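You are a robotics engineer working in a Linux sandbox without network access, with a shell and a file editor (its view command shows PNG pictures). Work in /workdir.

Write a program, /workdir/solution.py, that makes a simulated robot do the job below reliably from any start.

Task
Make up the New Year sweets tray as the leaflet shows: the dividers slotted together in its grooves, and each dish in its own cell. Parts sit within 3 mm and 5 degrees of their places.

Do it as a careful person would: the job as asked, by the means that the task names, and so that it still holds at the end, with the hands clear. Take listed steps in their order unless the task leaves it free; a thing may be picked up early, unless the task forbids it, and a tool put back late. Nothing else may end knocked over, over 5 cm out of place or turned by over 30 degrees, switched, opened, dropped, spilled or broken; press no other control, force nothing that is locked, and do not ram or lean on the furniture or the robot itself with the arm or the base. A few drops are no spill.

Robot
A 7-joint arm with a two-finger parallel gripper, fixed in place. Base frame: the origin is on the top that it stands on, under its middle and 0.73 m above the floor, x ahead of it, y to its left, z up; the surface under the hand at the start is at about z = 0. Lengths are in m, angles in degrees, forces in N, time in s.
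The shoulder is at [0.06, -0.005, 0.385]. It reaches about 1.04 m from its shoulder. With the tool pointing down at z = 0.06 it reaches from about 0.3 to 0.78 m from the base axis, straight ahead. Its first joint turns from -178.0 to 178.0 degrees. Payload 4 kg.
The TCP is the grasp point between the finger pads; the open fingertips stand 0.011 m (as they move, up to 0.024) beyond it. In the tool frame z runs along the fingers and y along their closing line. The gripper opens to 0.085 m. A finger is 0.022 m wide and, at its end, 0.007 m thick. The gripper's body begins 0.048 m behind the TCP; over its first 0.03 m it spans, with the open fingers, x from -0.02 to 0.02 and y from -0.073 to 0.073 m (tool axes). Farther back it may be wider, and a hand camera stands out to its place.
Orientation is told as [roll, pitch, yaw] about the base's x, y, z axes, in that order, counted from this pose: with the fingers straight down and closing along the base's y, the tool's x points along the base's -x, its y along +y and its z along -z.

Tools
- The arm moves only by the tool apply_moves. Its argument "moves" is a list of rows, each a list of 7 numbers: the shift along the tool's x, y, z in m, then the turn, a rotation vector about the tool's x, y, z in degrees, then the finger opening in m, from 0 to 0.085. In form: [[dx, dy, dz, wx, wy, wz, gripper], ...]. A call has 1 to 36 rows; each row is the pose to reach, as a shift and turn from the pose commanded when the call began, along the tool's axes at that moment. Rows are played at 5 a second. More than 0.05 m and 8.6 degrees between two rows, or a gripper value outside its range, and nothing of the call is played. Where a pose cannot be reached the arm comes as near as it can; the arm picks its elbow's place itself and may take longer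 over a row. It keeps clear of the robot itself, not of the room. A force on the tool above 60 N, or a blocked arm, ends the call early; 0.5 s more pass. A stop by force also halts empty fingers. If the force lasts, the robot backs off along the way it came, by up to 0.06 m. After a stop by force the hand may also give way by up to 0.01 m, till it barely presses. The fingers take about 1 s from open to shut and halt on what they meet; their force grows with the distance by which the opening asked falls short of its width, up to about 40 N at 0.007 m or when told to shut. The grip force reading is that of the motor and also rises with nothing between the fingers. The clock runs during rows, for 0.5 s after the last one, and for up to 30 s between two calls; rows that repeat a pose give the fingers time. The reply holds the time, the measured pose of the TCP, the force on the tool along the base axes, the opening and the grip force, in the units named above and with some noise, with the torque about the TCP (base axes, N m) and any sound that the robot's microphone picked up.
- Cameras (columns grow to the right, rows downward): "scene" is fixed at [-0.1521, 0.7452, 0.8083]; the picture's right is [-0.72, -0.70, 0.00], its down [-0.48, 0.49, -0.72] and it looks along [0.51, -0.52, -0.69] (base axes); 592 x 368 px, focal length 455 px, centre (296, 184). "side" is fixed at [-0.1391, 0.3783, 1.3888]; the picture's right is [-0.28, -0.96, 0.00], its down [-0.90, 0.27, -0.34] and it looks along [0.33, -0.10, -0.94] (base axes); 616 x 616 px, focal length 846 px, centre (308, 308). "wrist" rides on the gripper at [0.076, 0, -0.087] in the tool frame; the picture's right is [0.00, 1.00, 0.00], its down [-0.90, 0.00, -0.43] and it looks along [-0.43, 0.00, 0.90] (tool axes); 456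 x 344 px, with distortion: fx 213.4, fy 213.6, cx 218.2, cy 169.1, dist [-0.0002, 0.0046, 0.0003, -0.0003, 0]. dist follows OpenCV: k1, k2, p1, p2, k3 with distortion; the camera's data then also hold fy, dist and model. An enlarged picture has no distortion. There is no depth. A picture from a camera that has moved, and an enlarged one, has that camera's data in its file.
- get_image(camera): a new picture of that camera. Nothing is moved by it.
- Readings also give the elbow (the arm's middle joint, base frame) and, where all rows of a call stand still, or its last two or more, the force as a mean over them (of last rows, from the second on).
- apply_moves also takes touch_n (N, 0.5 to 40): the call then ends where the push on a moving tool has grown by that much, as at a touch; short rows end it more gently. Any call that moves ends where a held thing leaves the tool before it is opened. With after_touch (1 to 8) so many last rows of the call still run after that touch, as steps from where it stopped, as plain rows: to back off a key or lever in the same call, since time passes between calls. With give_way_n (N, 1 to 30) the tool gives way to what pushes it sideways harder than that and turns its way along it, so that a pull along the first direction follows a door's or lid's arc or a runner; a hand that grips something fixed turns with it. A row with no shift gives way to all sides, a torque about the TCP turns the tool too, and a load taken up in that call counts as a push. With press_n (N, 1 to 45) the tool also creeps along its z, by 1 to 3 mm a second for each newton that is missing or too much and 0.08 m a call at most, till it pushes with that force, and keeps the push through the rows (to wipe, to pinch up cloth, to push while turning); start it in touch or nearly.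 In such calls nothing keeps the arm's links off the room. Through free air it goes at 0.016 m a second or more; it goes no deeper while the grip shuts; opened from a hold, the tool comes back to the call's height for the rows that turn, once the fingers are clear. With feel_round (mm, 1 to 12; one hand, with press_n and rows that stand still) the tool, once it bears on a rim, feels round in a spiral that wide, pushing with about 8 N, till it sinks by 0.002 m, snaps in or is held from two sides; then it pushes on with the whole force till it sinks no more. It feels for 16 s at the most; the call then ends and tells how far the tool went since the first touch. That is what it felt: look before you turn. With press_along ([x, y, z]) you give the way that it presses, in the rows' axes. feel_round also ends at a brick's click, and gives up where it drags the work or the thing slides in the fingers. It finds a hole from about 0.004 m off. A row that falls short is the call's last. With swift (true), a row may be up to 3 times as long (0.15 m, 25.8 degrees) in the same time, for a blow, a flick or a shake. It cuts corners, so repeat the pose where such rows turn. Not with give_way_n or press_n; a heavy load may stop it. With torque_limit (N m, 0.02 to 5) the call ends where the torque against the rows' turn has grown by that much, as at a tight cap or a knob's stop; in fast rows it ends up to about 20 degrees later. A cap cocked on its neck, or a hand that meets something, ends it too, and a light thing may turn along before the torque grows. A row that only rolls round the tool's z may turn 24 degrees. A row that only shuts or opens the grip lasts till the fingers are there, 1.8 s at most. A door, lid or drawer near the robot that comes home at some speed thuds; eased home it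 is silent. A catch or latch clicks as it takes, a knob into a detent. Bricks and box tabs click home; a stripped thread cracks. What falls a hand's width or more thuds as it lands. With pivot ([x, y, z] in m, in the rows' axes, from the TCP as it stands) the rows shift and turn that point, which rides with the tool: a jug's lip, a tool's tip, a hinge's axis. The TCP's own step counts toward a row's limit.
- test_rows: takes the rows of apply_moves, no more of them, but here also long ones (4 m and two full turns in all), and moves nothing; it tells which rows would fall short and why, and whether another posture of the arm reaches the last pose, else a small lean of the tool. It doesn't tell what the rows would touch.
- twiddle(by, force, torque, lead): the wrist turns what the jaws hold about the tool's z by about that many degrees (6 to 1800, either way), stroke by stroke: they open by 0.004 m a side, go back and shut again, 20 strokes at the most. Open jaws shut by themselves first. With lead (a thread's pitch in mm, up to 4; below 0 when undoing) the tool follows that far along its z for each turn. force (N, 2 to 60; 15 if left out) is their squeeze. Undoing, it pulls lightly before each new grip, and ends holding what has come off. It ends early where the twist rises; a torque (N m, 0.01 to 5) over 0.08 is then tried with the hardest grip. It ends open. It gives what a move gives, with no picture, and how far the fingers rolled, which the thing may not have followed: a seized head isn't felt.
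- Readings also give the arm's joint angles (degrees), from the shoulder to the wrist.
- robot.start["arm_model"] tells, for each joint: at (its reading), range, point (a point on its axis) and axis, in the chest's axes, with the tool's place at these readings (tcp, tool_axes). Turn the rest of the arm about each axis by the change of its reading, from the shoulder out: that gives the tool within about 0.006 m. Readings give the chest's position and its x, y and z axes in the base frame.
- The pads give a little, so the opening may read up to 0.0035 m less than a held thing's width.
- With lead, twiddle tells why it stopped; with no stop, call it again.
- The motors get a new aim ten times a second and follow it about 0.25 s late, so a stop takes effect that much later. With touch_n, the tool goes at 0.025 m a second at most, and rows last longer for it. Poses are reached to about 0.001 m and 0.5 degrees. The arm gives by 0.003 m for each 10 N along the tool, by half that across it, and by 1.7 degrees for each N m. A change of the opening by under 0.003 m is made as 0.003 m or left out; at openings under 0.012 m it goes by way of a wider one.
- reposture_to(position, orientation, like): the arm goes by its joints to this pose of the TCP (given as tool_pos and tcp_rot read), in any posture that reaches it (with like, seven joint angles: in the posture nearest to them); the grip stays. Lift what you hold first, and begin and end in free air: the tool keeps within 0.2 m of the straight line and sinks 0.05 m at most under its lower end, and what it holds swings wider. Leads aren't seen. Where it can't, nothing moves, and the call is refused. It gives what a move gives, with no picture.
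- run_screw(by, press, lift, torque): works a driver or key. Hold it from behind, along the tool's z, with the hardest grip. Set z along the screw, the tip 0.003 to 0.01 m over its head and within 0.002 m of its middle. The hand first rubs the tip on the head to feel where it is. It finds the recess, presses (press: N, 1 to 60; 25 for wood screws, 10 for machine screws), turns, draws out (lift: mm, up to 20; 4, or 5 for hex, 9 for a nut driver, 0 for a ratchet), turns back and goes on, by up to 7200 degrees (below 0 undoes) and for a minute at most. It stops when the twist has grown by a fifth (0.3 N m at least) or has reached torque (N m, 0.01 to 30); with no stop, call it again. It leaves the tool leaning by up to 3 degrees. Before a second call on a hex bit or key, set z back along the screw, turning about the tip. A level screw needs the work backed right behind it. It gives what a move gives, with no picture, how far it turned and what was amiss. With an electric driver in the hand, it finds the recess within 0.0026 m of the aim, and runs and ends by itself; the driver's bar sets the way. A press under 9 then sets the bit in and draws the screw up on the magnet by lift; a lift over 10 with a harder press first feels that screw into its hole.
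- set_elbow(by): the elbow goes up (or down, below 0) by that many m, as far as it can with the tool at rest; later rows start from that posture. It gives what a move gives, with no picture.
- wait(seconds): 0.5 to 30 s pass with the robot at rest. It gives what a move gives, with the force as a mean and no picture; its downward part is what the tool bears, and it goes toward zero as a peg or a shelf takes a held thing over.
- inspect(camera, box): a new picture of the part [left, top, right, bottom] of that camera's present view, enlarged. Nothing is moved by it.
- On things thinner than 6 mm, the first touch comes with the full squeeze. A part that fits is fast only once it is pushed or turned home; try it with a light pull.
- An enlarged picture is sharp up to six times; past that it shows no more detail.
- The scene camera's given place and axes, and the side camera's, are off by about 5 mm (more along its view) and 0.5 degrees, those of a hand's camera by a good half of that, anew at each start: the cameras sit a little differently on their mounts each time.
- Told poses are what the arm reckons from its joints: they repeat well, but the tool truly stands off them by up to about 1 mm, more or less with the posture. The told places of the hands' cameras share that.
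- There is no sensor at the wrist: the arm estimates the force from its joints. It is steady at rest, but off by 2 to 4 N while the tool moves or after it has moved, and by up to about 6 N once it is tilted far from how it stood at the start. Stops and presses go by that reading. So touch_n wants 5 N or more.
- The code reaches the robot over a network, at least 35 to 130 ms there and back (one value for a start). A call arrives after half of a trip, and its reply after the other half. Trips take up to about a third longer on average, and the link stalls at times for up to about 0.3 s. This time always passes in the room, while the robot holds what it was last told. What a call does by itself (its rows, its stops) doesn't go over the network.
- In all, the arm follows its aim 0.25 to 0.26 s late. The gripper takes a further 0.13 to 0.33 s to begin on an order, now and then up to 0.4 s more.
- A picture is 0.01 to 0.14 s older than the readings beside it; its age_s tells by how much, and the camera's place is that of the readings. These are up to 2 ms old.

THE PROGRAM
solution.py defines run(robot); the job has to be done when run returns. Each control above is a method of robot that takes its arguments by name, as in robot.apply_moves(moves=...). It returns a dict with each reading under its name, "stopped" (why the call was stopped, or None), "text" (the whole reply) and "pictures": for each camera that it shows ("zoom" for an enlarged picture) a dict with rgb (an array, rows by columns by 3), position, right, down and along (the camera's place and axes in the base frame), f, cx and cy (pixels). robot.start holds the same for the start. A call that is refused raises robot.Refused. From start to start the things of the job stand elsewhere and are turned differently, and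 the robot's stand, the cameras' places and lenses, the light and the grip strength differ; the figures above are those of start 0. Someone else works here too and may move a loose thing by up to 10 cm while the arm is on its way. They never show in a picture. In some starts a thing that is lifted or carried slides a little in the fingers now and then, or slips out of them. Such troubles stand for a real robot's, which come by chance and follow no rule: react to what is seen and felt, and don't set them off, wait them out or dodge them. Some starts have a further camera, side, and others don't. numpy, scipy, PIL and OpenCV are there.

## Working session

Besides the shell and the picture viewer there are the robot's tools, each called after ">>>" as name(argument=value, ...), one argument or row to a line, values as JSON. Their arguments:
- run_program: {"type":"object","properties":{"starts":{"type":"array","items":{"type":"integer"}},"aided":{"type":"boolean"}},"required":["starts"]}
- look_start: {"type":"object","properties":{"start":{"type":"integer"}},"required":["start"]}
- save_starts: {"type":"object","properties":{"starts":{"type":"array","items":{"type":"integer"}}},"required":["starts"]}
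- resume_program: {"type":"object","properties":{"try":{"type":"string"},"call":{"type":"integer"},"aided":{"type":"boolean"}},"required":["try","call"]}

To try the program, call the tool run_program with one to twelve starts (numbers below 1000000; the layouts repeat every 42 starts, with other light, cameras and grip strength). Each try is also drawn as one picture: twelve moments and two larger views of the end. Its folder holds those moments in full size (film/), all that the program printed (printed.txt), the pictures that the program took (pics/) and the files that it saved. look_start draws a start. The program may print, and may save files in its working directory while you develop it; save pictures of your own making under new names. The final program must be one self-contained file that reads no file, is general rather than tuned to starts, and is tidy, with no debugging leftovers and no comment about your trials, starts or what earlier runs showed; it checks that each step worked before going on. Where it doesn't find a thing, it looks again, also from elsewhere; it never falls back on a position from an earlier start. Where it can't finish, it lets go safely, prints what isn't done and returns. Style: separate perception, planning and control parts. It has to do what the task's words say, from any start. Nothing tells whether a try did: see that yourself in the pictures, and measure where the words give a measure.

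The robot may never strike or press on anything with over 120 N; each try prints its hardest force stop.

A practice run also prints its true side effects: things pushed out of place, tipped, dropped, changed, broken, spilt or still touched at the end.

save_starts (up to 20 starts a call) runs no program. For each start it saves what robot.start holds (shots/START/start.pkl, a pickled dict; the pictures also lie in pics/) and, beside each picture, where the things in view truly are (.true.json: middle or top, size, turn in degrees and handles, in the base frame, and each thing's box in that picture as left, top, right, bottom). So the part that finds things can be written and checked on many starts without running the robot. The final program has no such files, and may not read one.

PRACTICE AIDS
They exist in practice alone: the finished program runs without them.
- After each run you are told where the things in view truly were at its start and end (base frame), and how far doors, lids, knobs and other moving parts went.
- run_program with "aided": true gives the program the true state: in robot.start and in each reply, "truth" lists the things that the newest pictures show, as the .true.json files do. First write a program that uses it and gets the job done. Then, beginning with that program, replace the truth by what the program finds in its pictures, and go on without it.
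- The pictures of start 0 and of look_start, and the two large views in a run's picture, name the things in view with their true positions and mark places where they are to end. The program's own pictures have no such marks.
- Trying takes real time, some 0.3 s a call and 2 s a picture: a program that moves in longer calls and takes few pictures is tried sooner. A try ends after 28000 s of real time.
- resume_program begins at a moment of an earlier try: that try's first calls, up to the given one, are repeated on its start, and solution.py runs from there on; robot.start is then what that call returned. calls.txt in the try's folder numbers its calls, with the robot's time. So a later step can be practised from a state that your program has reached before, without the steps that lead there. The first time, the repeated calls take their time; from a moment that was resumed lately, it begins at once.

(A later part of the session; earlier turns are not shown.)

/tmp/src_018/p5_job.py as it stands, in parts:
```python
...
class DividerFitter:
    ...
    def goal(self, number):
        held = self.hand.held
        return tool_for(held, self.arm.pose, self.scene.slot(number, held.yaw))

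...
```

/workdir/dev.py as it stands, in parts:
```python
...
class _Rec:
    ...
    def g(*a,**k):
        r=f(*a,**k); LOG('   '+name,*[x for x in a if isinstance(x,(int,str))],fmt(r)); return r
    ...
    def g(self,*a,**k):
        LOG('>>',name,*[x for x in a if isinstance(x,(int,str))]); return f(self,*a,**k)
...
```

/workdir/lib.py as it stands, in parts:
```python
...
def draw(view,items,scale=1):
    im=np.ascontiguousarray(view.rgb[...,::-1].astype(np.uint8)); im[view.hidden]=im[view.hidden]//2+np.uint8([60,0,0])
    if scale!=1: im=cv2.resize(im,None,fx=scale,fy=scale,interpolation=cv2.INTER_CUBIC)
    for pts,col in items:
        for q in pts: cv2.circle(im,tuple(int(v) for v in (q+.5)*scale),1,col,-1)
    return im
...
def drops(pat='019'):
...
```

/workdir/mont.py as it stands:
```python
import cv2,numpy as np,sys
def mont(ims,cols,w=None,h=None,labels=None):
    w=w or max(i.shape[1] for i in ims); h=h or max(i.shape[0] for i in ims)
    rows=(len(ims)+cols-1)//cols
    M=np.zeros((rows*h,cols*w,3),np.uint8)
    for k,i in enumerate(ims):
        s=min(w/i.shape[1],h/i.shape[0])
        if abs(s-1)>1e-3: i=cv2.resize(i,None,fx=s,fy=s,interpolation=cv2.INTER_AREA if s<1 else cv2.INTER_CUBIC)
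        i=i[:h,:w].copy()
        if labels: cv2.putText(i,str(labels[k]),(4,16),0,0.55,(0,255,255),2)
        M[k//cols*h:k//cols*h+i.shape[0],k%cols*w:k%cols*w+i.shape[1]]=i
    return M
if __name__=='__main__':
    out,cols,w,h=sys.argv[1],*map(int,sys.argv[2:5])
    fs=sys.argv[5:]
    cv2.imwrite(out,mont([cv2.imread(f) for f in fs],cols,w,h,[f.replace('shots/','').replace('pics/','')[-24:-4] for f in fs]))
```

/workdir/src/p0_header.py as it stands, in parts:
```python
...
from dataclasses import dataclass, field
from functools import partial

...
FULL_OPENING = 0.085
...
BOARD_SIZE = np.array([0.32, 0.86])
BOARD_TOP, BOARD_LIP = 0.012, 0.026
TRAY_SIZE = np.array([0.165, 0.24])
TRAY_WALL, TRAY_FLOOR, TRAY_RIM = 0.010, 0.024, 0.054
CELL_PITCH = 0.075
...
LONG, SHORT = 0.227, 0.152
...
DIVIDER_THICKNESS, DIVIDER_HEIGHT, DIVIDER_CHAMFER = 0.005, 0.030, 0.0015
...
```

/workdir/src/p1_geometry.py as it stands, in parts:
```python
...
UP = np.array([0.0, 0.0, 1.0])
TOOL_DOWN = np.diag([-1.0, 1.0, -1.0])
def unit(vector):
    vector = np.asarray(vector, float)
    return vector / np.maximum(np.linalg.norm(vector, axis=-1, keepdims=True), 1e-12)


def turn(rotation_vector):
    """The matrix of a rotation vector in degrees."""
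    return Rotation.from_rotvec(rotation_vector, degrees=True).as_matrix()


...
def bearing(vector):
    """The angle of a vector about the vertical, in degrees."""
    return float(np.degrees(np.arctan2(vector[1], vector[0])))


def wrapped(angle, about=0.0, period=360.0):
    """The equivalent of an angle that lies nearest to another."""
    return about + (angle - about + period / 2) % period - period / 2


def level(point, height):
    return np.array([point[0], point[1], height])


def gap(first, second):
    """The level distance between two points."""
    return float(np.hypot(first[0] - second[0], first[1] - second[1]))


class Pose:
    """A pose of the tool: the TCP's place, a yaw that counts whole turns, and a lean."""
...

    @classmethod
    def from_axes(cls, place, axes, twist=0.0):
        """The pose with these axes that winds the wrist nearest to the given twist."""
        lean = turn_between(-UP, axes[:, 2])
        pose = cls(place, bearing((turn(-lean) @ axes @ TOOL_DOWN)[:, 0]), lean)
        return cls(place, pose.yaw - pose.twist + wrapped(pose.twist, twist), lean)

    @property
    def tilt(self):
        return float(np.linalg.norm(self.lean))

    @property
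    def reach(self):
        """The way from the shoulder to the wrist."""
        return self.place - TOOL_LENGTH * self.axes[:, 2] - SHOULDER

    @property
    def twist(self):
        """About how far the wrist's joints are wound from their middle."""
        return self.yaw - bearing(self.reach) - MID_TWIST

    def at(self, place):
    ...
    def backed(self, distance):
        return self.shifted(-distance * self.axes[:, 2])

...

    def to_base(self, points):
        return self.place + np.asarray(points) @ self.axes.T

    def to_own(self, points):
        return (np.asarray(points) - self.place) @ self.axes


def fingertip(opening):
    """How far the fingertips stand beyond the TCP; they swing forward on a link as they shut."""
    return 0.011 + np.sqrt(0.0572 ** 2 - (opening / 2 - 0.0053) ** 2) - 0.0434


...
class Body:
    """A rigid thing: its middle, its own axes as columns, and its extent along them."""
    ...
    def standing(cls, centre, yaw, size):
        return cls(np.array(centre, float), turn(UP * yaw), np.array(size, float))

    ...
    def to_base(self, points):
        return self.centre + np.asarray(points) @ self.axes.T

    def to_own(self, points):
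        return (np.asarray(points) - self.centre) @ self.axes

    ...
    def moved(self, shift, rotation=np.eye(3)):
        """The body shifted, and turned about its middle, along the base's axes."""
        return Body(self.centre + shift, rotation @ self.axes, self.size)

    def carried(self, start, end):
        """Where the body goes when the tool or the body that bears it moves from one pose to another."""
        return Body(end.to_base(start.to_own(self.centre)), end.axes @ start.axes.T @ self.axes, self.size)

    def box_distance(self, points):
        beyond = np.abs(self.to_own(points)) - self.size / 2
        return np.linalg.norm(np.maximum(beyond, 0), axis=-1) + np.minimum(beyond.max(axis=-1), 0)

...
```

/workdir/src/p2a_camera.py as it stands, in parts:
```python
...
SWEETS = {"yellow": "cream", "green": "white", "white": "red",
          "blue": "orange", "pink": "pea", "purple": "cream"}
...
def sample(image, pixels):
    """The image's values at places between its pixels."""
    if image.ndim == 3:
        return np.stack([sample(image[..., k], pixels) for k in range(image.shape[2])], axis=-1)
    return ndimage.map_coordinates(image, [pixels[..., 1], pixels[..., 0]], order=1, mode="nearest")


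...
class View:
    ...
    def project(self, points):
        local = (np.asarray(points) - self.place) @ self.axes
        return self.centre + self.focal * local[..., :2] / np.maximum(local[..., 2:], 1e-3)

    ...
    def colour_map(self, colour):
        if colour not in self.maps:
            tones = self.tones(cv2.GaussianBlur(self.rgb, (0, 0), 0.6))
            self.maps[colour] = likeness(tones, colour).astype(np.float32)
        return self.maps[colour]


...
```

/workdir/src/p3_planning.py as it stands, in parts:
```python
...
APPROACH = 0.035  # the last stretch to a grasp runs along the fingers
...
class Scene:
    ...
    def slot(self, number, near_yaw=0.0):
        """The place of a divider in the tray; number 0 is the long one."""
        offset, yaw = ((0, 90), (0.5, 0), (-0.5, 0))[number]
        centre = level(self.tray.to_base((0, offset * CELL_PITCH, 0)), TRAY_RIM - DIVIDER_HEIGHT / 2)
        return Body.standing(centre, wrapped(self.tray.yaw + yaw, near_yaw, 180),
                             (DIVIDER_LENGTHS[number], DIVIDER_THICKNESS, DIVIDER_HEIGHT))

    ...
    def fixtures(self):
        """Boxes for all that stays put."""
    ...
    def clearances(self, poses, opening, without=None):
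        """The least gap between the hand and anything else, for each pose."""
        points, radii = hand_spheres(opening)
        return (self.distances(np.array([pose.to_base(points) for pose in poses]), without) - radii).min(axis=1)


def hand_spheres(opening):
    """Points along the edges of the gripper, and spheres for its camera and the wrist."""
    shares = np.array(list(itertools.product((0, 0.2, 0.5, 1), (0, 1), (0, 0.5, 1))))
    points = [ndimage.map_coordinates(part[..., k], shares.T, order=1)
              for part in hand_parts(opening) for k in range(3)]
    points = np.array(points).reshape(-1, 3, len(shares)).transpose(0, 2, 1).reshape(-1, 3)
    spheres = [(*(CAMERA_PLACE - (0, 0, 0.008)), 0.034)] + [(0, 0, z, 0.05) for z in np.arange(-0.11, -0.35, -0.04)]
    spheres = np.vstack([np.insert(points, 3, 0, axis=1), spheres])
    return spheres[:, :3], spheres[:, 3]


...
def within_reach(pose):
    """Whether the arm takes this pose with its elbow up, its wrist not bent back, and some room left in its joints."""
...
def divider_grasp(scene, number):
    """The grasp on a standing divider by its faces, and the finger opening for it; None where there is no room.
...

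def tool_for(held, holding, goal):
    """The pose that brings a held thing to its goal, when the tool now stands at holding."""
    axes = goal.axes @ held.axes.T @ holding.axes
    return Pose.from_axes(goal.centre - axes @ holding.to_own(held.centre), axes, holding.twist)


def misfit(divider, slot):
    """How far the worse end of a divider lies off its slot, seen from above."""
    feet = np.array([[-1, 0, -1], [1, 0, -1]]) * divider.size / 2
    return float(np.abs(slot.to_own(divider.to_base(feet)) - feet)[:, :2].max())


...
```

View /workdir/v/a.png

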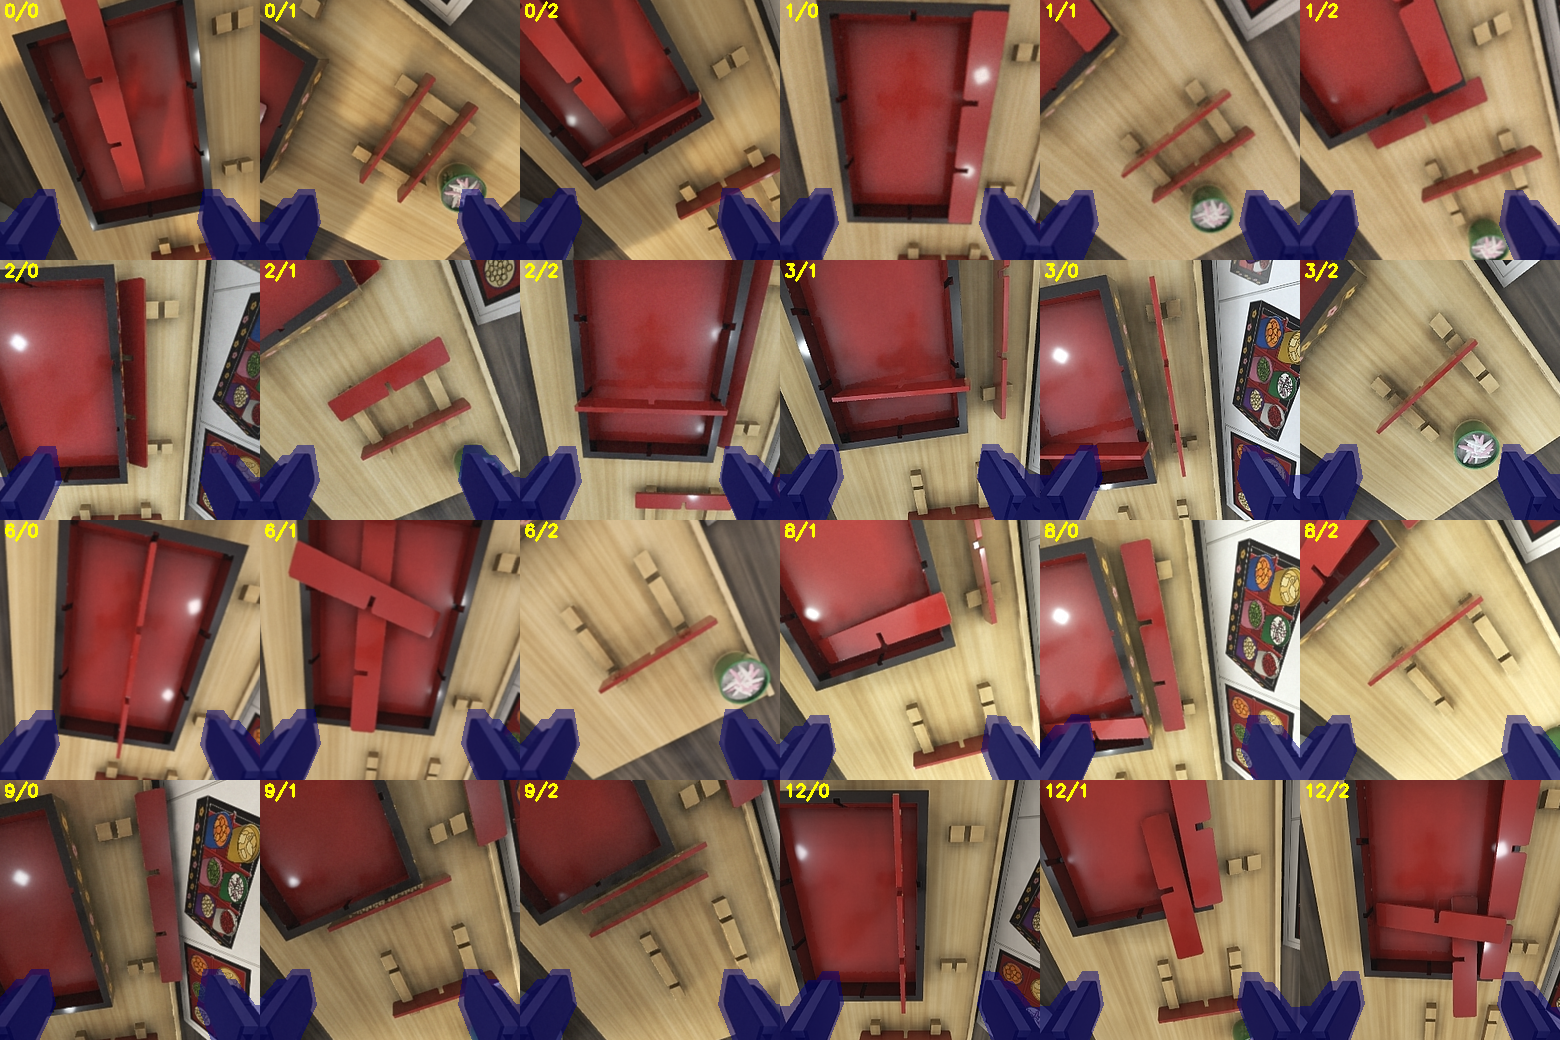

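```bash
cd /workdir && sed -i 's/BOARD_TOP, BOARD_LIP = 0.012, 0.026/BOARD_TOP, BOARD_LIP = 0.012, 0.021/' src/p0_header.py && cat > src/p2d_fallen.py <<'E'
class EdgeView:
    """The edges of red things in a view, less those of known boxes.

    An edge is a complex number: its size goes up to 1, and its angle is twice that of the edge's normal.
    """

    def __init__(self, view, known):
        self.view = view
        logs = cv2.GaussianBlur(np.log(view.rgb + 20), (0, 0), 0.7)
        down, right = np.gradient(logs, axis=(0, 1))
        edges = np.sum((right + 1j * down) ** 2, axis=-1)
        edges /= ndimage.maximum_filter(np.abs(edges), 5) + 0.04 ** 2
        wanted = cv2.dilate(view.colour_map("red"), np.ones((5, 5), np.uint8)) * ~view.hidden
        for box in known:
            pixels = view.project(box.corners()).round().astype(int)
            for first, second in itertools.combinations(range(8), 2):
                if first ^ second in (1, 2, 4):
                    cv2.line(wanted, pixels[first], pixels[second], 0.3, 2)
        self.edges = np.pad((edges * wanted)[1:-1, 1:-1], 1)

    def support(self, points, directions):
        """How well the view bears out edges through these points along these directions."""
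        pixels = self.view.project(points)
        along = (self.view.project(points + 0.001 * directions) - pixels) @ (1, 1j)
        return np.maximum(-np.real(sample(self.edges, pixels) * np.exp(-2j * np.angle(along))), 0)

    def sight_planes(self, count):
        """The normals of the planes through the camera and the strongest straight lines."""
        rows, columns = np.nonzero(np.abs(self.edges) > 0.3)
        pixels, edges = np.column_stack([columns, rows]) - self.view.centre, self.edges[rows, columns]
        angles, reach = np.radians(np.arange(0, 180, 0.5)), int(self.view.size.sum() + self.view.centre.sum())
        normals = np.column_stack([np.cos(angles), np.sin(angles)])
        votes = np.array([np.bincount((pixels @ normal + reach).round().astype(int),
                                      np.maximum(np.real(edges * np.exp(-2j * angle)), 0) ** 3, 2 * reach)
                          for angle, normal in zip(angles, normals)])
        votes *= votes == ndimage.maximum_filter(votes, (9, 5))
        best, offsets = np.unravel_index(np.argsort(-votes, axis=None)[:count], votes.shape)
        return unit(np.column_stack([normals[best] * self.view.focal, reach - offsets]) @ self.view.axes.T)


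def long_edges(edge_views, length, middle, count):
    """The likeliest straight edges of this length near a point, as their middles and directions."""
    centres, directions = [], []
    for (one, planes), (other, others) in itertools.combinations(
            [(seen.view.place, seen.sight_planes(20)) for seen in edge_views], 2):
        for first, second in itertools.product(planes, others):
            direction = unit(np.cross(first, second))
            if abs(first @ second) < 0.985 and abs(direction[2]) < 0.6:
                directions.append(direction)
                centres.append(np.linalg.solve([first, second, direction],
                                               [first @ one, second @ other, direction @ middle]))
    directions = np.reshape(directions, (-1, 1, 3))
    points = np.reshape(centres, (-1, 1, 3)) + np.arange(-0.25, 0.25, 0.004)[:, None] * directions
    support = sum(seen.support(points, directions) for seen in edge_views) * (np.abs(points[..., 2] - 0.05) < 0.055)
    scores = ndimage.uniform_filter1d(support, int(length / 0.004), axis=1, mode="constant")
    return [(points[k, scores[k].argmax()], directions[k, 0]) for k in np.argsort(-scores.max(axis=1))[:count]]


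def divider_scores(edge_views, size, centres, axes):
    """How well the views bear out a divider's edges and colour in each of these poses."""
    signs = list(itertools.product((-1, 1), repeat=2))
    own = np.array([(x, y, z) for y, z in signs for x in np.linspace(-0.93, 0.93, 12)]
                   + [(x, y, z) for x, y in signs for z in np.linspace(-0.7, 0.7, 4)])
    bounds = np.trunc(own)  # the two faces that meet at each point
    points = centres[:, None] + np.einsum("nij,mj->nmi", axes, own * size / 2)
    inside = centres[:, None] + np.einsum("nij,mj->nmi", axes, own[:24] * size / 2 * (1, 0, 0.6))
    directions = np.einsum("nij,mj->nmi", axes, 1 - np.abs(bounds))
    total = 0.0
    for seen in edge_views:
        eyes = np.einsum("nij,ni->nj", axes, seen.view.place - centres)
        facing = np.any(eyes[:, None] * bounds > size / 2, axis=-1)
        red = sample(seen.view.colour_map("red"), seen.view.project(inside)).mean(axis=1)
        total += np.sum(seen.support(points, directions) * facing, axis=1) / facing.sum(axis=1) * (0.3 + 0.7 * red)
    return total / len(edge_views)


def refine_divider(edge_views, divider, spread=1.0):
    """Climbs to the pose that the views bear out best by trying poses round it. Gives its score and the divider."""
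    spread = spread * np.array([0.01, 0.0015, 0.0015, 8.0, 1.0, 1.0])
    noise = np.random.default_rng(0)
    for narrowing in np.geomspace(1, 0.15, 12):
        changes = noise.normal(size=(120, 6)) * spread * narrowing * (noise.random((120, 6)) < 0.6)
        centres, axes = divider.to_base(changes[:, :3]), divider.axes @ turn(changes[:, 3:])
        scores = divider_scores(edge_views, divider.size, centres, axes)
        change = changes[np.argsort(-scores)[:4]].mean(axis=0)
        divider = Body(divider.to_base(change[:3]), divider.axes @ turn(change[3:]), divider.size)
    return scores.max(), divider


def right_way_up(views, divider):
    """The divider with its z axis toward the edge that belongs on top, as its notches tell."""
    stations, side = ((-CELL_PITCH / 2, CELL_PITCH / 2), 1) if divider.size[0] == LONG else ((0.0,), -1)
    evidence = 0.0
    for view, way in itertools.product(views, (-1, 1)):
        face = np.sign(divider.to_own(view.place)[1]) * DIVIDER_THICKNESS / 2
        strips = [[[(station + shift, face, way * height) for height in (0.005, 0.008, 0.011)]
                   for shift in np.arange(-0.009, 0.0091, 0.001)] for station in stations]
        tones = np.log(sample(view.rgb, view.project(divider.to_base(strips))) + 20).mean(axis=2)
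        bends = np.linalg.norm(tones[:, 6:-6] - (tones[:, :-12] + tones[:, 12:]) / 2, axis=-1).max(axis=1)
        evidence += way * bends.min() * unit(divider.to_own(view.place))[1] ** 2
    return divider if evidence * side > 0 else divider.moved(0, turn(180 * divider.axes[:, 0]))


def spot_fallen_divider(views, length, middle, known):
    """A divider in any pose near a point and clear of the known boxes; None where the views show none."""
    edge_views = [EdgeView(view, known) for view in views]
    size = np.array([length, DIVIDER_THICKNESS, DIVIDER_HEIGHT])
    guesses = []
    for centre, direction in long_edges(edge_views, length, middle, 30):
        across = unit(np.cross(UP, direction))
        rolls = turn(np.outer(np.arange(0, 360, 10), direction))
        axes = np.tile(rolls @ np.column_stack([direction, across, np.cross(direction, across)]), (2, 1, 1))
        corners = np.repeat([(0, -1, 1), (0, 1, 1)], len(rolls), axis=0) * size / 2
        centres = centre - np.einsum("nij,nj->ni", axes, corners)
        scores = divider_scores(edge_views, size, centres, axes)
        guesses.append((scores.max(), Body(centres[scores.argmax()], axes[scores.argmax()], size)))

    def is_clear(divider):
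        spine = divider.to_base(np.linspace(-size / 2, size / 2, 20) * (1, 0, 0))
        return all(np.mean(box.box_distance(spine) < 0) < 0.25 for box in known)

    guesses = [guess for _, guess in sorted(guesses, key=lambda guess: -guess[0]) if is_clear(guess)]
    findings = [refine_divider(edge_views, guess) for guess in guesses[:8]]
    score, divider = max(findings, key=lambda finding: finding[0] * is_clear(finding[1]), default=(0, None))
    SCORES.append(score)
    return right_way_up(views, divider) if score > 0.2 else None


E
cat > t23.py <<'E'
from lib import *
import lib
lib.SCORES=[]
def box_lines(v,b,im,col,s=1):
    p=((v.project(b.corners())+.5)*s*16).astype(int)
    for a,c in itertools.combinations(range(8),2):
        if a^c in(1,2,4): cv2.line(im,p[a]-8,p[c]-8,col if not(a&1 and c&1) else (0,255,255),1,cv2.LINE_AA,4)
if __name__=='__main__':
  ims=[];lab=[];prev=None;res={}
  for r,number,last,ns,sc,T in drops(sys.argv[1]):
    if r.name!=prev: extra={}; prev=r.name
    views=[r.view(n) for n in ns]; t0=time.time()
    known=sc.fixtures()[2:]+[b for k,b in {**sc.things,**extra}.items() if k not in SWEETS and k!=number]
    d=spot_fallen_divider(views,last.size[0],level(last.centre,.03),known)
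    if d is None: print(r.name,number,'NONE',lib.SCORES[-1]); d=last
    extra[number]=d; res[r.name,number]=(d.centre,d.axes,d.size)
    t=min(T,key=lambda t:np.linalg.norm(d.centre-t['centre']))
    print(r.name,number,'s%.2f'%lib.SCORES[-1],'err',(d.centre-t['centre'])*1e3,'yaw %.0f/%.0f tilt %.0f/%.0f'%(wrapped(d.yaw,t['yaw'],180),t['yaw'],d.tilt,t['tilt']),'top@%.0f'%bearing(d.up),'%.1fs'%(time.time()-t0))
    v=views[1]; p=v.project(d.centre).astype(int); im=draw(v,[]); box_lines(v,d,im,(255,255,0))
    im=cv2.copyMakeBorder(im,130,130,130,130,0)[p[1]:p[1]+260,p[0]:p[0]+260]
    ims.append(im); lab.append(f'{r.name[9:]}/{number}')
  cv2.imwrite('v/a.png',mont(ims,6,labels=lab)); pickle.dump(res,open('/tmp/res%s.pkl'%sys.argv[1],'wb'))
E
python3 t23.py 019
```

```text
019_start0 0 s0.59 err [ 0.6  -0.34  0.28] yaw -90/-90 tilt 89/90 top@180 1.4s
019_start0 1 s0.31 err [-1.22  0.32  1.51] yaw 0/0 tilt 13/8 top@-92 1.3s
019_start0 2 s0.46 err [-0.14 -0.53 -0.55] yaw -1/-1 tilt 12/12 top@-179 1.3s
019_start1 0 s0.38 err [ 0.85  2.02 -0.38] yaw -91/-90 tilt 96/90 top@179 1.3s
019_start1 1 s0.31 err [-1.48  3.75 -0.53] yaw 0/0 tilt 168/0 top@85 1.2s
019_start1 2 s0.53 err [ 1.31  1.22 -2.07] yaw -1/0 tilt 98/90 top@89 1.3s
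019_start2 0 s0.39 err [-1.34  0.03 -1.15] yaw -90/-90 tilt 121/120 top@180 1.4s
019_start2 1 s0.57 err [-0.63  0.13 -0.65] yaw 1/1 tilt 88/90 top@91 1.3s
019_start2 2 s0.39 err [-0.88 -0.32  0.39] yaw 1/1 tilt 2/1 top@93 1.4s
019_start3 1 s0.47 err [-1.94  1.35 -0.7 ] yaw -0/0 tilt 13/13 top@178 1.3s
019_start3 0 s0.38 err [-0.05  0.9  -0.31] yaw -91/-90 tilt 1/0 top@-36 1.3s
019_start3 2 s0.35 err [ 1.51 -2.41 -0.48] yaw -0/0 tilt 169/0 top@-90 1.1s
019_start6 0 s0.50 err [ 0.18 -0.09  0.22] yaw -88/-89 tilt 8/8 top@98 1.3s
019_start6 1 s0.52 err [-0.02 -1.46  0.04] yaw -18/-18 tilt 98/100 top@74 1.2s
019_start6 2 s0.28 err [-0.44  1.57  0.27] yaw 0/0 tilt 169/0 top@88 1.2s
019_start8 1 s0.50 err [ 0.73 -0.85 -0.12] yaw 3/3 tilt 90/91 top@93 1.3s
019_start8 0 s0.55 err [ 0.42 -0.38 -0.88] yaw -90/-90 tilt 91/90 top@180 1.3s
019_start8 2 s0.35 err [-1.06 -2.68  0.78] yaw 0/0 tilt 10/0 top@93 1.2s
019_start9 0 s0.45 err [ 0.52  1.35 -0.57] yaw -90/-90 tilt 97/90 top@180 1.3s
019_start9 1 s0.25 err [ 0.37 -0.74  0.68] yaw 0/0 tilt 172/0 top@-90 1.3s
019_start9 2 s0.34 err [-1.78 -0.79  0.73] yaw 0/0 tilt 9/0 top@92 1.2s
019_start12 0 s0.44 err [-0.89 -0.48  1.42] yaw -89/-89 tilt 1/0 top@9 1.3s
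019_start12 1 s0.43 err [-0.24 -0.16  0.63] yaw -86/-86 tilt 91/91 top@4 1.3s
019_start12 2 s0.39 err [-0.64 -0.77  0.63] yaw 0/0 tilt 91/90 top@-90 1.4s
```

View /workdir/v/a.png

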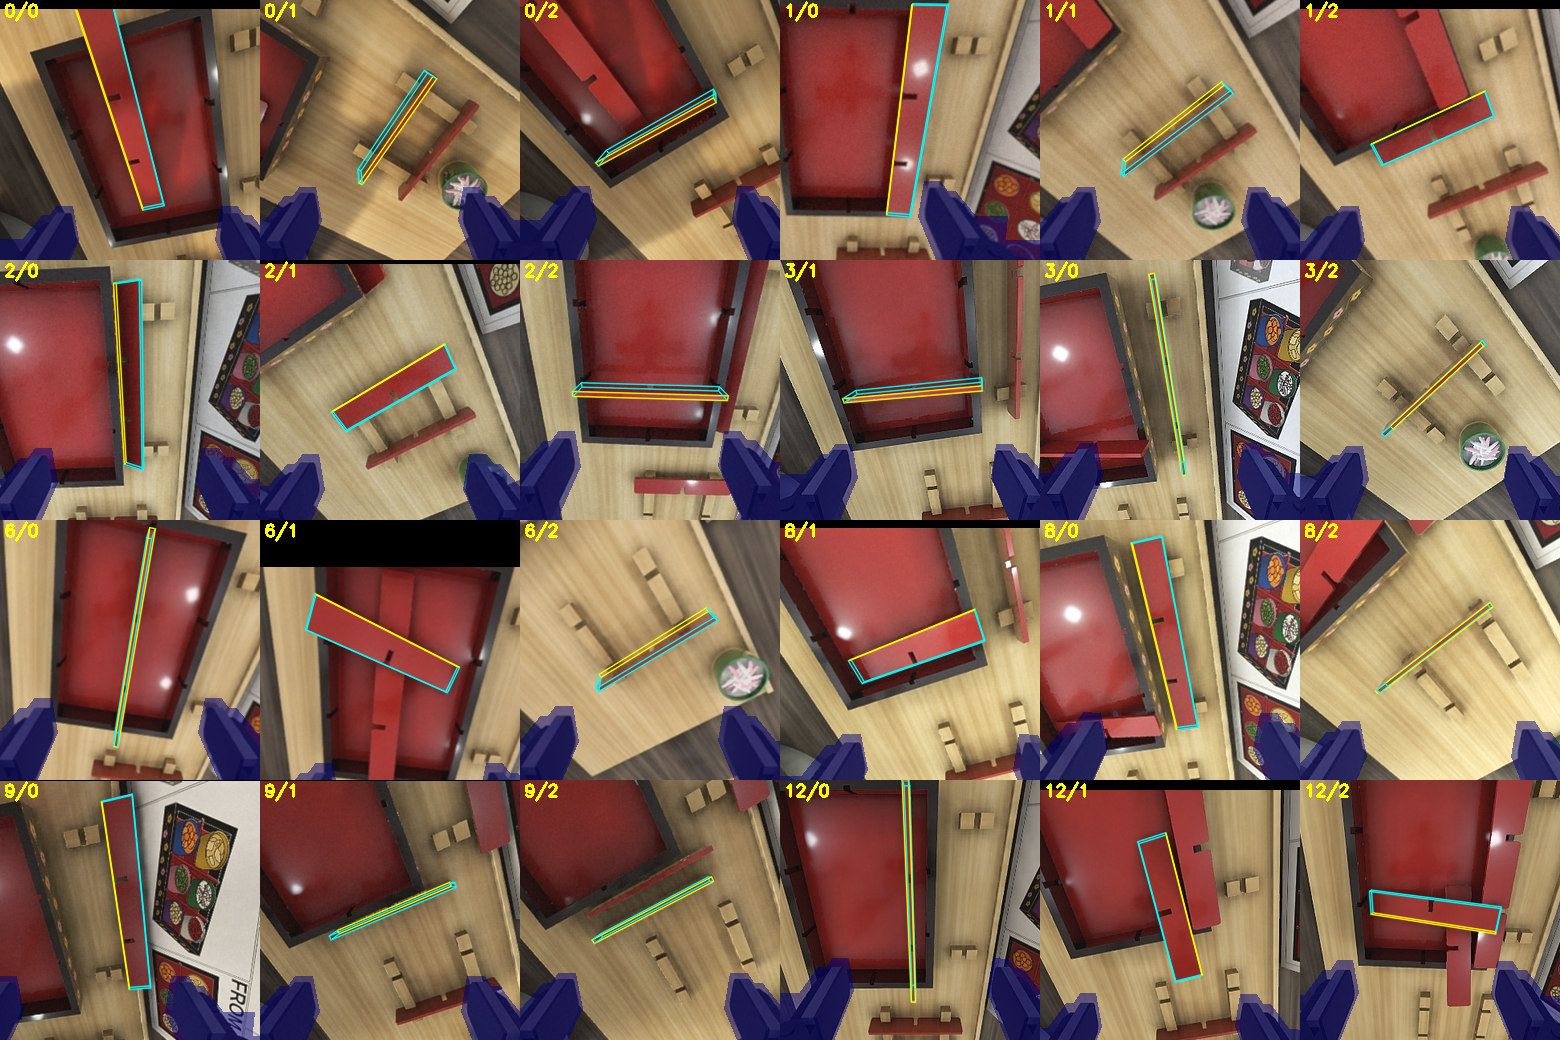

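```bash
cd /workdir
python3 - <<'E'
def sub(f,a,b,cnt=1):
    s=open(f).read(); assert s.count(a)>=1,(f,a); open(f,'w').write(s.replace(a,b,cnt))
def cut(f,a,b,new=''):
    s=open(f).read(); i=s.index(a); j=s.index(b,i) if b else len(s); open(f,'w').write(s[:i]+new+s[j:])
sub('src/p1_geometry.py','''    def to_base(self, points):
        return self.centre + np''','''    @property
    def roll(self):
        """How far the body is turned about its own x axis from standing."""
        return float(np.degrees(np.arctan2(self.axes[2, 1], self.axes[2, 2])))

    def to_base(self, points):
        return self.centre + np''')
sub('src/p1_geometry.py','''    def carried(self''','''    def rolled(self, angle, height=0.0):
        """The body turned about a line along its x axis, at this height over its middle."""
        axes = self.axes @ turn((angle, 0, 0))
        return Body(self.centre + height * (self.up - axes[:, 2]), axes, self.size)

    def carried(self''')
sub('src/p2d_fallen.py','''else divider.moved(0, turn(180 * divider.axes[:, 0]))
''','''else divider.rolled(180)


def squared(views, divider):
    """A found divider the right way round, and set square where it all but stands or lies flat."""
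    lean = wrapped(divider.roll, period=180)
    if abs(lean) < 30:
        divider = divider.rolled(lean - divider.roll)
        return divider.rolled(-lean, DIVIDER_HEIGHT / 2) if abs(lean) < 14 else divider
    divider = right_way_up(views, divider)
    slope = wrapped(divider.roll, period=90)
    return divider.rolled(-slope) if abs(slope) < 10 else divider
''')
sub('src/p2d_fallen.py','return right_way_up(views, divider) if','return squared(views, divider) if')
sub('src/p0_header.py','from functools import partial','from functools import lru_cache, partial')
sub('src/p3_planning.py','''def hand_spheres(opening):''','''@lru_cache
def hand_spheres(opening):''')
sub('src/p3_planning.py','itertools.product((0, 0.2, 0.5, 1), (0, 1), (0, 0.5, 1))','itertools.product((0, 0.1, 0.25, 0.4, 0.6, 0.8, 1), (0, 1), (0, 0.5, 1))')
sub('src/p3_planning.py','''def tool_for(''','''def stations(divider):
    """Places along a divider for the fingers, from its middle out to its ends."""
    return sorted(np.linspace(-1, 1, 13) * (divider.size[0] / 2 - 0.007), key=abs)


def face_grasps(divider):
    """Grasps on the faces of a divider in any pose, best first, as (pose, opening, the divider once it is held).

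    One that lies is scooped up: the lower finger carries its top edge along till it is square to the fingers.
    """
    roll, side = abs(divider.roll), np.sign(divider.roll)
    for lean in [roll] * (roll < 55) + [lean for lean in (50, 55, 45, 35, 25) if 0 < roll - lean <= 45]:
        held, sweep = divider.rolled(side * (lean - roll), DIVIDER_HEIGHT / 2), 0.0
        if lean < roll:
            sweep = (divider.centre[2] - held.centre[2] + 0.002) * 2 / np.sin(np.radians(lean))
            held = held.moved(sweep * side * held.axes[:, 1])
        for station, spare, half_turns in itertools.product(stations(divider), (0.014, 0.007), (0, 1)):
            opening = round(2 * sweep + DIVIDER_THICKNESS + spare, 3)
            place = held.to_base((station, 0, DIVIDER_HEIGHT / 2 - 0.016 + fingertip(opening)))
            yield (Pose.from_axes(place, held.axes @ turn(UP * 180 * half_turns) @ TOOL_DOWN), opening,
                   held.moved((fingertip(opening) - fingertip(DIVIDER_THICKNESS)) * held.up))


def edge_grasps(divider):
    """Grasps on the long edges of a lying divider, with the fingertips halfway down them, as face_grasps gives."""
    normal = divider.axes[:, 1] * np.sign(divider.axes[2, 1])
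    if normal[2] > 0.75:
        for station, spare, side in itertools.product(stations(divider), (0.012, 0.006), (1, -1)):
            axes = np.column_stack([np.cross(normal, side * divider.up), side * divider.up, -normal])
            opening = DIVIDER_HEIGHT + spare
            yield Pose.from_axes(divider.to_base((station, 0, 0)) + fingertip(opening) * normal, axes), opening, divider


def first_sound(scene, number, grasps):
    """The first of these grasps on a divider that is in reach with room to spare; else the first with any room."""
    tight = None
    for pose, opening, held in grasps:
        way_in = [pose.backed(distance) for distance in (0, 0.012, APPROACH)]
        if opening <= FULL_OPENING and abs(pose.twist) < 135 and all(map(within_reach, way_in)):
            room = scene.clearances(way_in, opening, without=number).min()
            if room > 0.002:
                return pose, opening, held
            tight = tight or (room > 0 and (pose, opening, held))
    return tight or None


def ledge_for(scene, number, held, holding):
    """The pose that lays a divider, held by its edges, across the tray, where a finger gets under it."""
    sides = (0,) if number == 0 else (CELL_PITCH / 2, -CELL_PITCH / 2)
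    for across, outward, half_turns in itertools.product((0, -0.06, 0.06), sides, (0, 1)):
        centre = level(scene.tray.to_base((outward, across, 0)), TRAY_RIM + DIVIDER_THICKNESS / 2)
        lying = Body.standing(centre, scene.tray.yaw + 180 * half_turns, held.size).rolled(90 * np.sign(held.roll))
        pose = tool_for(held, holding, lying, twist=0.0)
        if (within_reach(pose) and scene.clearances([pose.backed(0.004)], DIVIDER_HEIGHT + 0.01)[0] > 0
                and first_sound(scene, number, itertools.islice(face_grasps(lying), 20))):
            return pose
    return None


def tool_for(''')
cut('src/p3_planning.py','def tool_for(','def misfit(','''def tool_for(held, holding, goal, twist=None):
    """The pose that brings a held thing to its goal, when the tool now stands at holding."""
    axes = goal.axes @ held.axes.T @ holding.axes
    return Pose.from_axes(goal.centre - axes @ holding.to_own(held.centre), axes,
                          holding.twist if twist is None else twist)


''')
E
cat > t24.py <<'E'
from lib import *
res=pickle.load(open('/tmp/res%s.pkl'%sys.argv[1],'rb'))
def show(g,d): return 'None' if not g else 'st%.0f tilt%.0f tw%.0f op%.0f room%.1f'%(d.to_own(g[0].place)[0]*1e3,g[0].tilt,g[0].twist,g[1]*1e3,1e3*sc.clearances([g[0]],g[1],without=number)[0])
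for r,number,last,ns,sc,T in drops(sys.argv[1]):
    d=Body(*res[r.name,number]); t0=time.time()
    if number: sc.things[0]=sc.slot(0) if d.centre[2]<.03 or gap(d.centre,sc.tray.centre)>.15 else sc.berths[0]
    sc.things[number]=d
    F=first_sound(sc,number,face_grasps(d)); W=first_sound(sc,number,edge_grasps(d)); L=None
    print(r.name[9:],number,'roll%.0f'%d.roll,'std' if abs(d.roll)<1 and d.tilt<2 and divider_grasp(sc,number) else '','F',show(F,d),'W',show(W,d),end=' ')
    if W:
        del sc.things[number]
        if number: sc.things[0]=sc.slot(0)
        L=ledge_for(sc,number,d,W[0]); print('L',L and ((L.place-sc.tray.centre)*1e3).round(),end=' ')
    print('%.1fs'%(time.time()-t0))
E
python3 t23.py 019 | cut -c1-90 | awk '{print $1,$2,$3,$(NF-3),$(NF-2)}' | tr '\n' ';'; python3 t24.py 019
```

```text
019_start0 0 s0.59 tilt 90/90;019_start0 1 s0.31 tilt 1/8;019_start0 2 s0.46 tilt 12/12;019_start1 0 s0.38 tilt 90/90;019_start1 1 s0.31 tilt 1/0;019_start1 2 s0.53 tilt 90/90;019_start2 0 s0.39 tilt 121/120;019_start2 1 s0.57 tilt 90/90;019_start2 2 s0.39 tilt 0/1;019_start3 1 s0.47 tilt 13/13;019_start3 0 s0.38 tilt 0/0;019_start3 2 s0.35 tilt 0/0;019_start6 0 s0.50 tilt 8/8;019_start6 1 s0.52 tilt 90/100;019_start6 2 s0.28 tilt 0/0;019_start8 1 s0.50 tilt 90/91;019_start8 0 s0.55 tilt 90/90;019_start8 2 s0.35 tilt 0/0;019_start9 0 s0.45 tilt 90/90;019_start9 1 s0.25 tilt 0/0;019_start9 2 s0.34 tilt 0/0;019_start12 0 s0.44 tilt 0/0;019_start12 1 s0.44 tilt 90/91;019_start12 2 s0.39 tilt 90/90;0 0 roll90  F None W st0 tilt9 tw-119 op42 room18.6 L [ 0. -0. 46.] 0.0s
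0 1 roll-0 std F st0 tilt1 tw13 op19 room19.0 W None 0.0s
0 2 roll0  F None W None 0.0s
1 0 roll90  F None W st0 tilt1 tw-131 op42 room4.7 L [ 0.  0. 46.] 0.1s
1 1 roll0 std F st0 tilt1 tw-6 op19 room27.0 W None 0.0s
1 2 roll90  F None W None 0.5s
2 0 roll121  F None W None 0.0s
2 1 roll90  F None W st0 tilt0 tw-16 op42 room16.3 L [37.  0. 46.] 0.4s
2 2 roll0 std F st0 tilt0 tw-46 op19 room44.4 W None 0.0s
3 1 roll-0  F st-23 tilt13 tw-45 op19 room31.9 W None 0.0s
3 0 roll-0 std F st0 tilt0 tw55 op19 room15.5 W None 0.0s
3 2 roll-0 std F st0 tilt0 tw-4 op19 room25.5 W None 0.0s
6 0 roll-0  F st0 tilt8 tw33 op19 room28.7 W None 0.0s
6 1 roll90  F None W st-0 tilt12 tw111 op42 room18.6 L [37.  0. 46.] 0.1s
6 2 roll-0 std F st0 tilt0 tw-12 op19 room27.9 W None 0.0s
8 1 roll90  F st-34 tilt51 tw-63 op72 room2.8 W st-58 tilt12 tw-32 op42 room2.5 L [-20.  -0.  46.] 0.1s
8 0 roll-90  F None W None 0.2s
8 2 roll-0 std F st-0 tilt0 tw-11 op19 room20.4 W None 0.0s
9 0 roll90  F None W None 0.2s
9 1 roll0  F st-57 tilt0 tw-20 op19 room2.0 W None 0.1s
9 2 roll0 std F st-0 tilt0 tw-19 op19 room11.4 W None 0.0s
12 0 roll0 std F st-0 tilt0 tw-135 op19 room15.4 W None 0.0s
12 1 roll90  F st-46 tilt52 tw-122 op77 room3.7 W st-11 tilt19 tw46 op36 room2.4 L [49.  0. 47.] 0.2s
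12 2 roll-90  F None W st-0 tilt15 tw-57 op42 room19.6 L [37.  0. 46.] 0.0s
```

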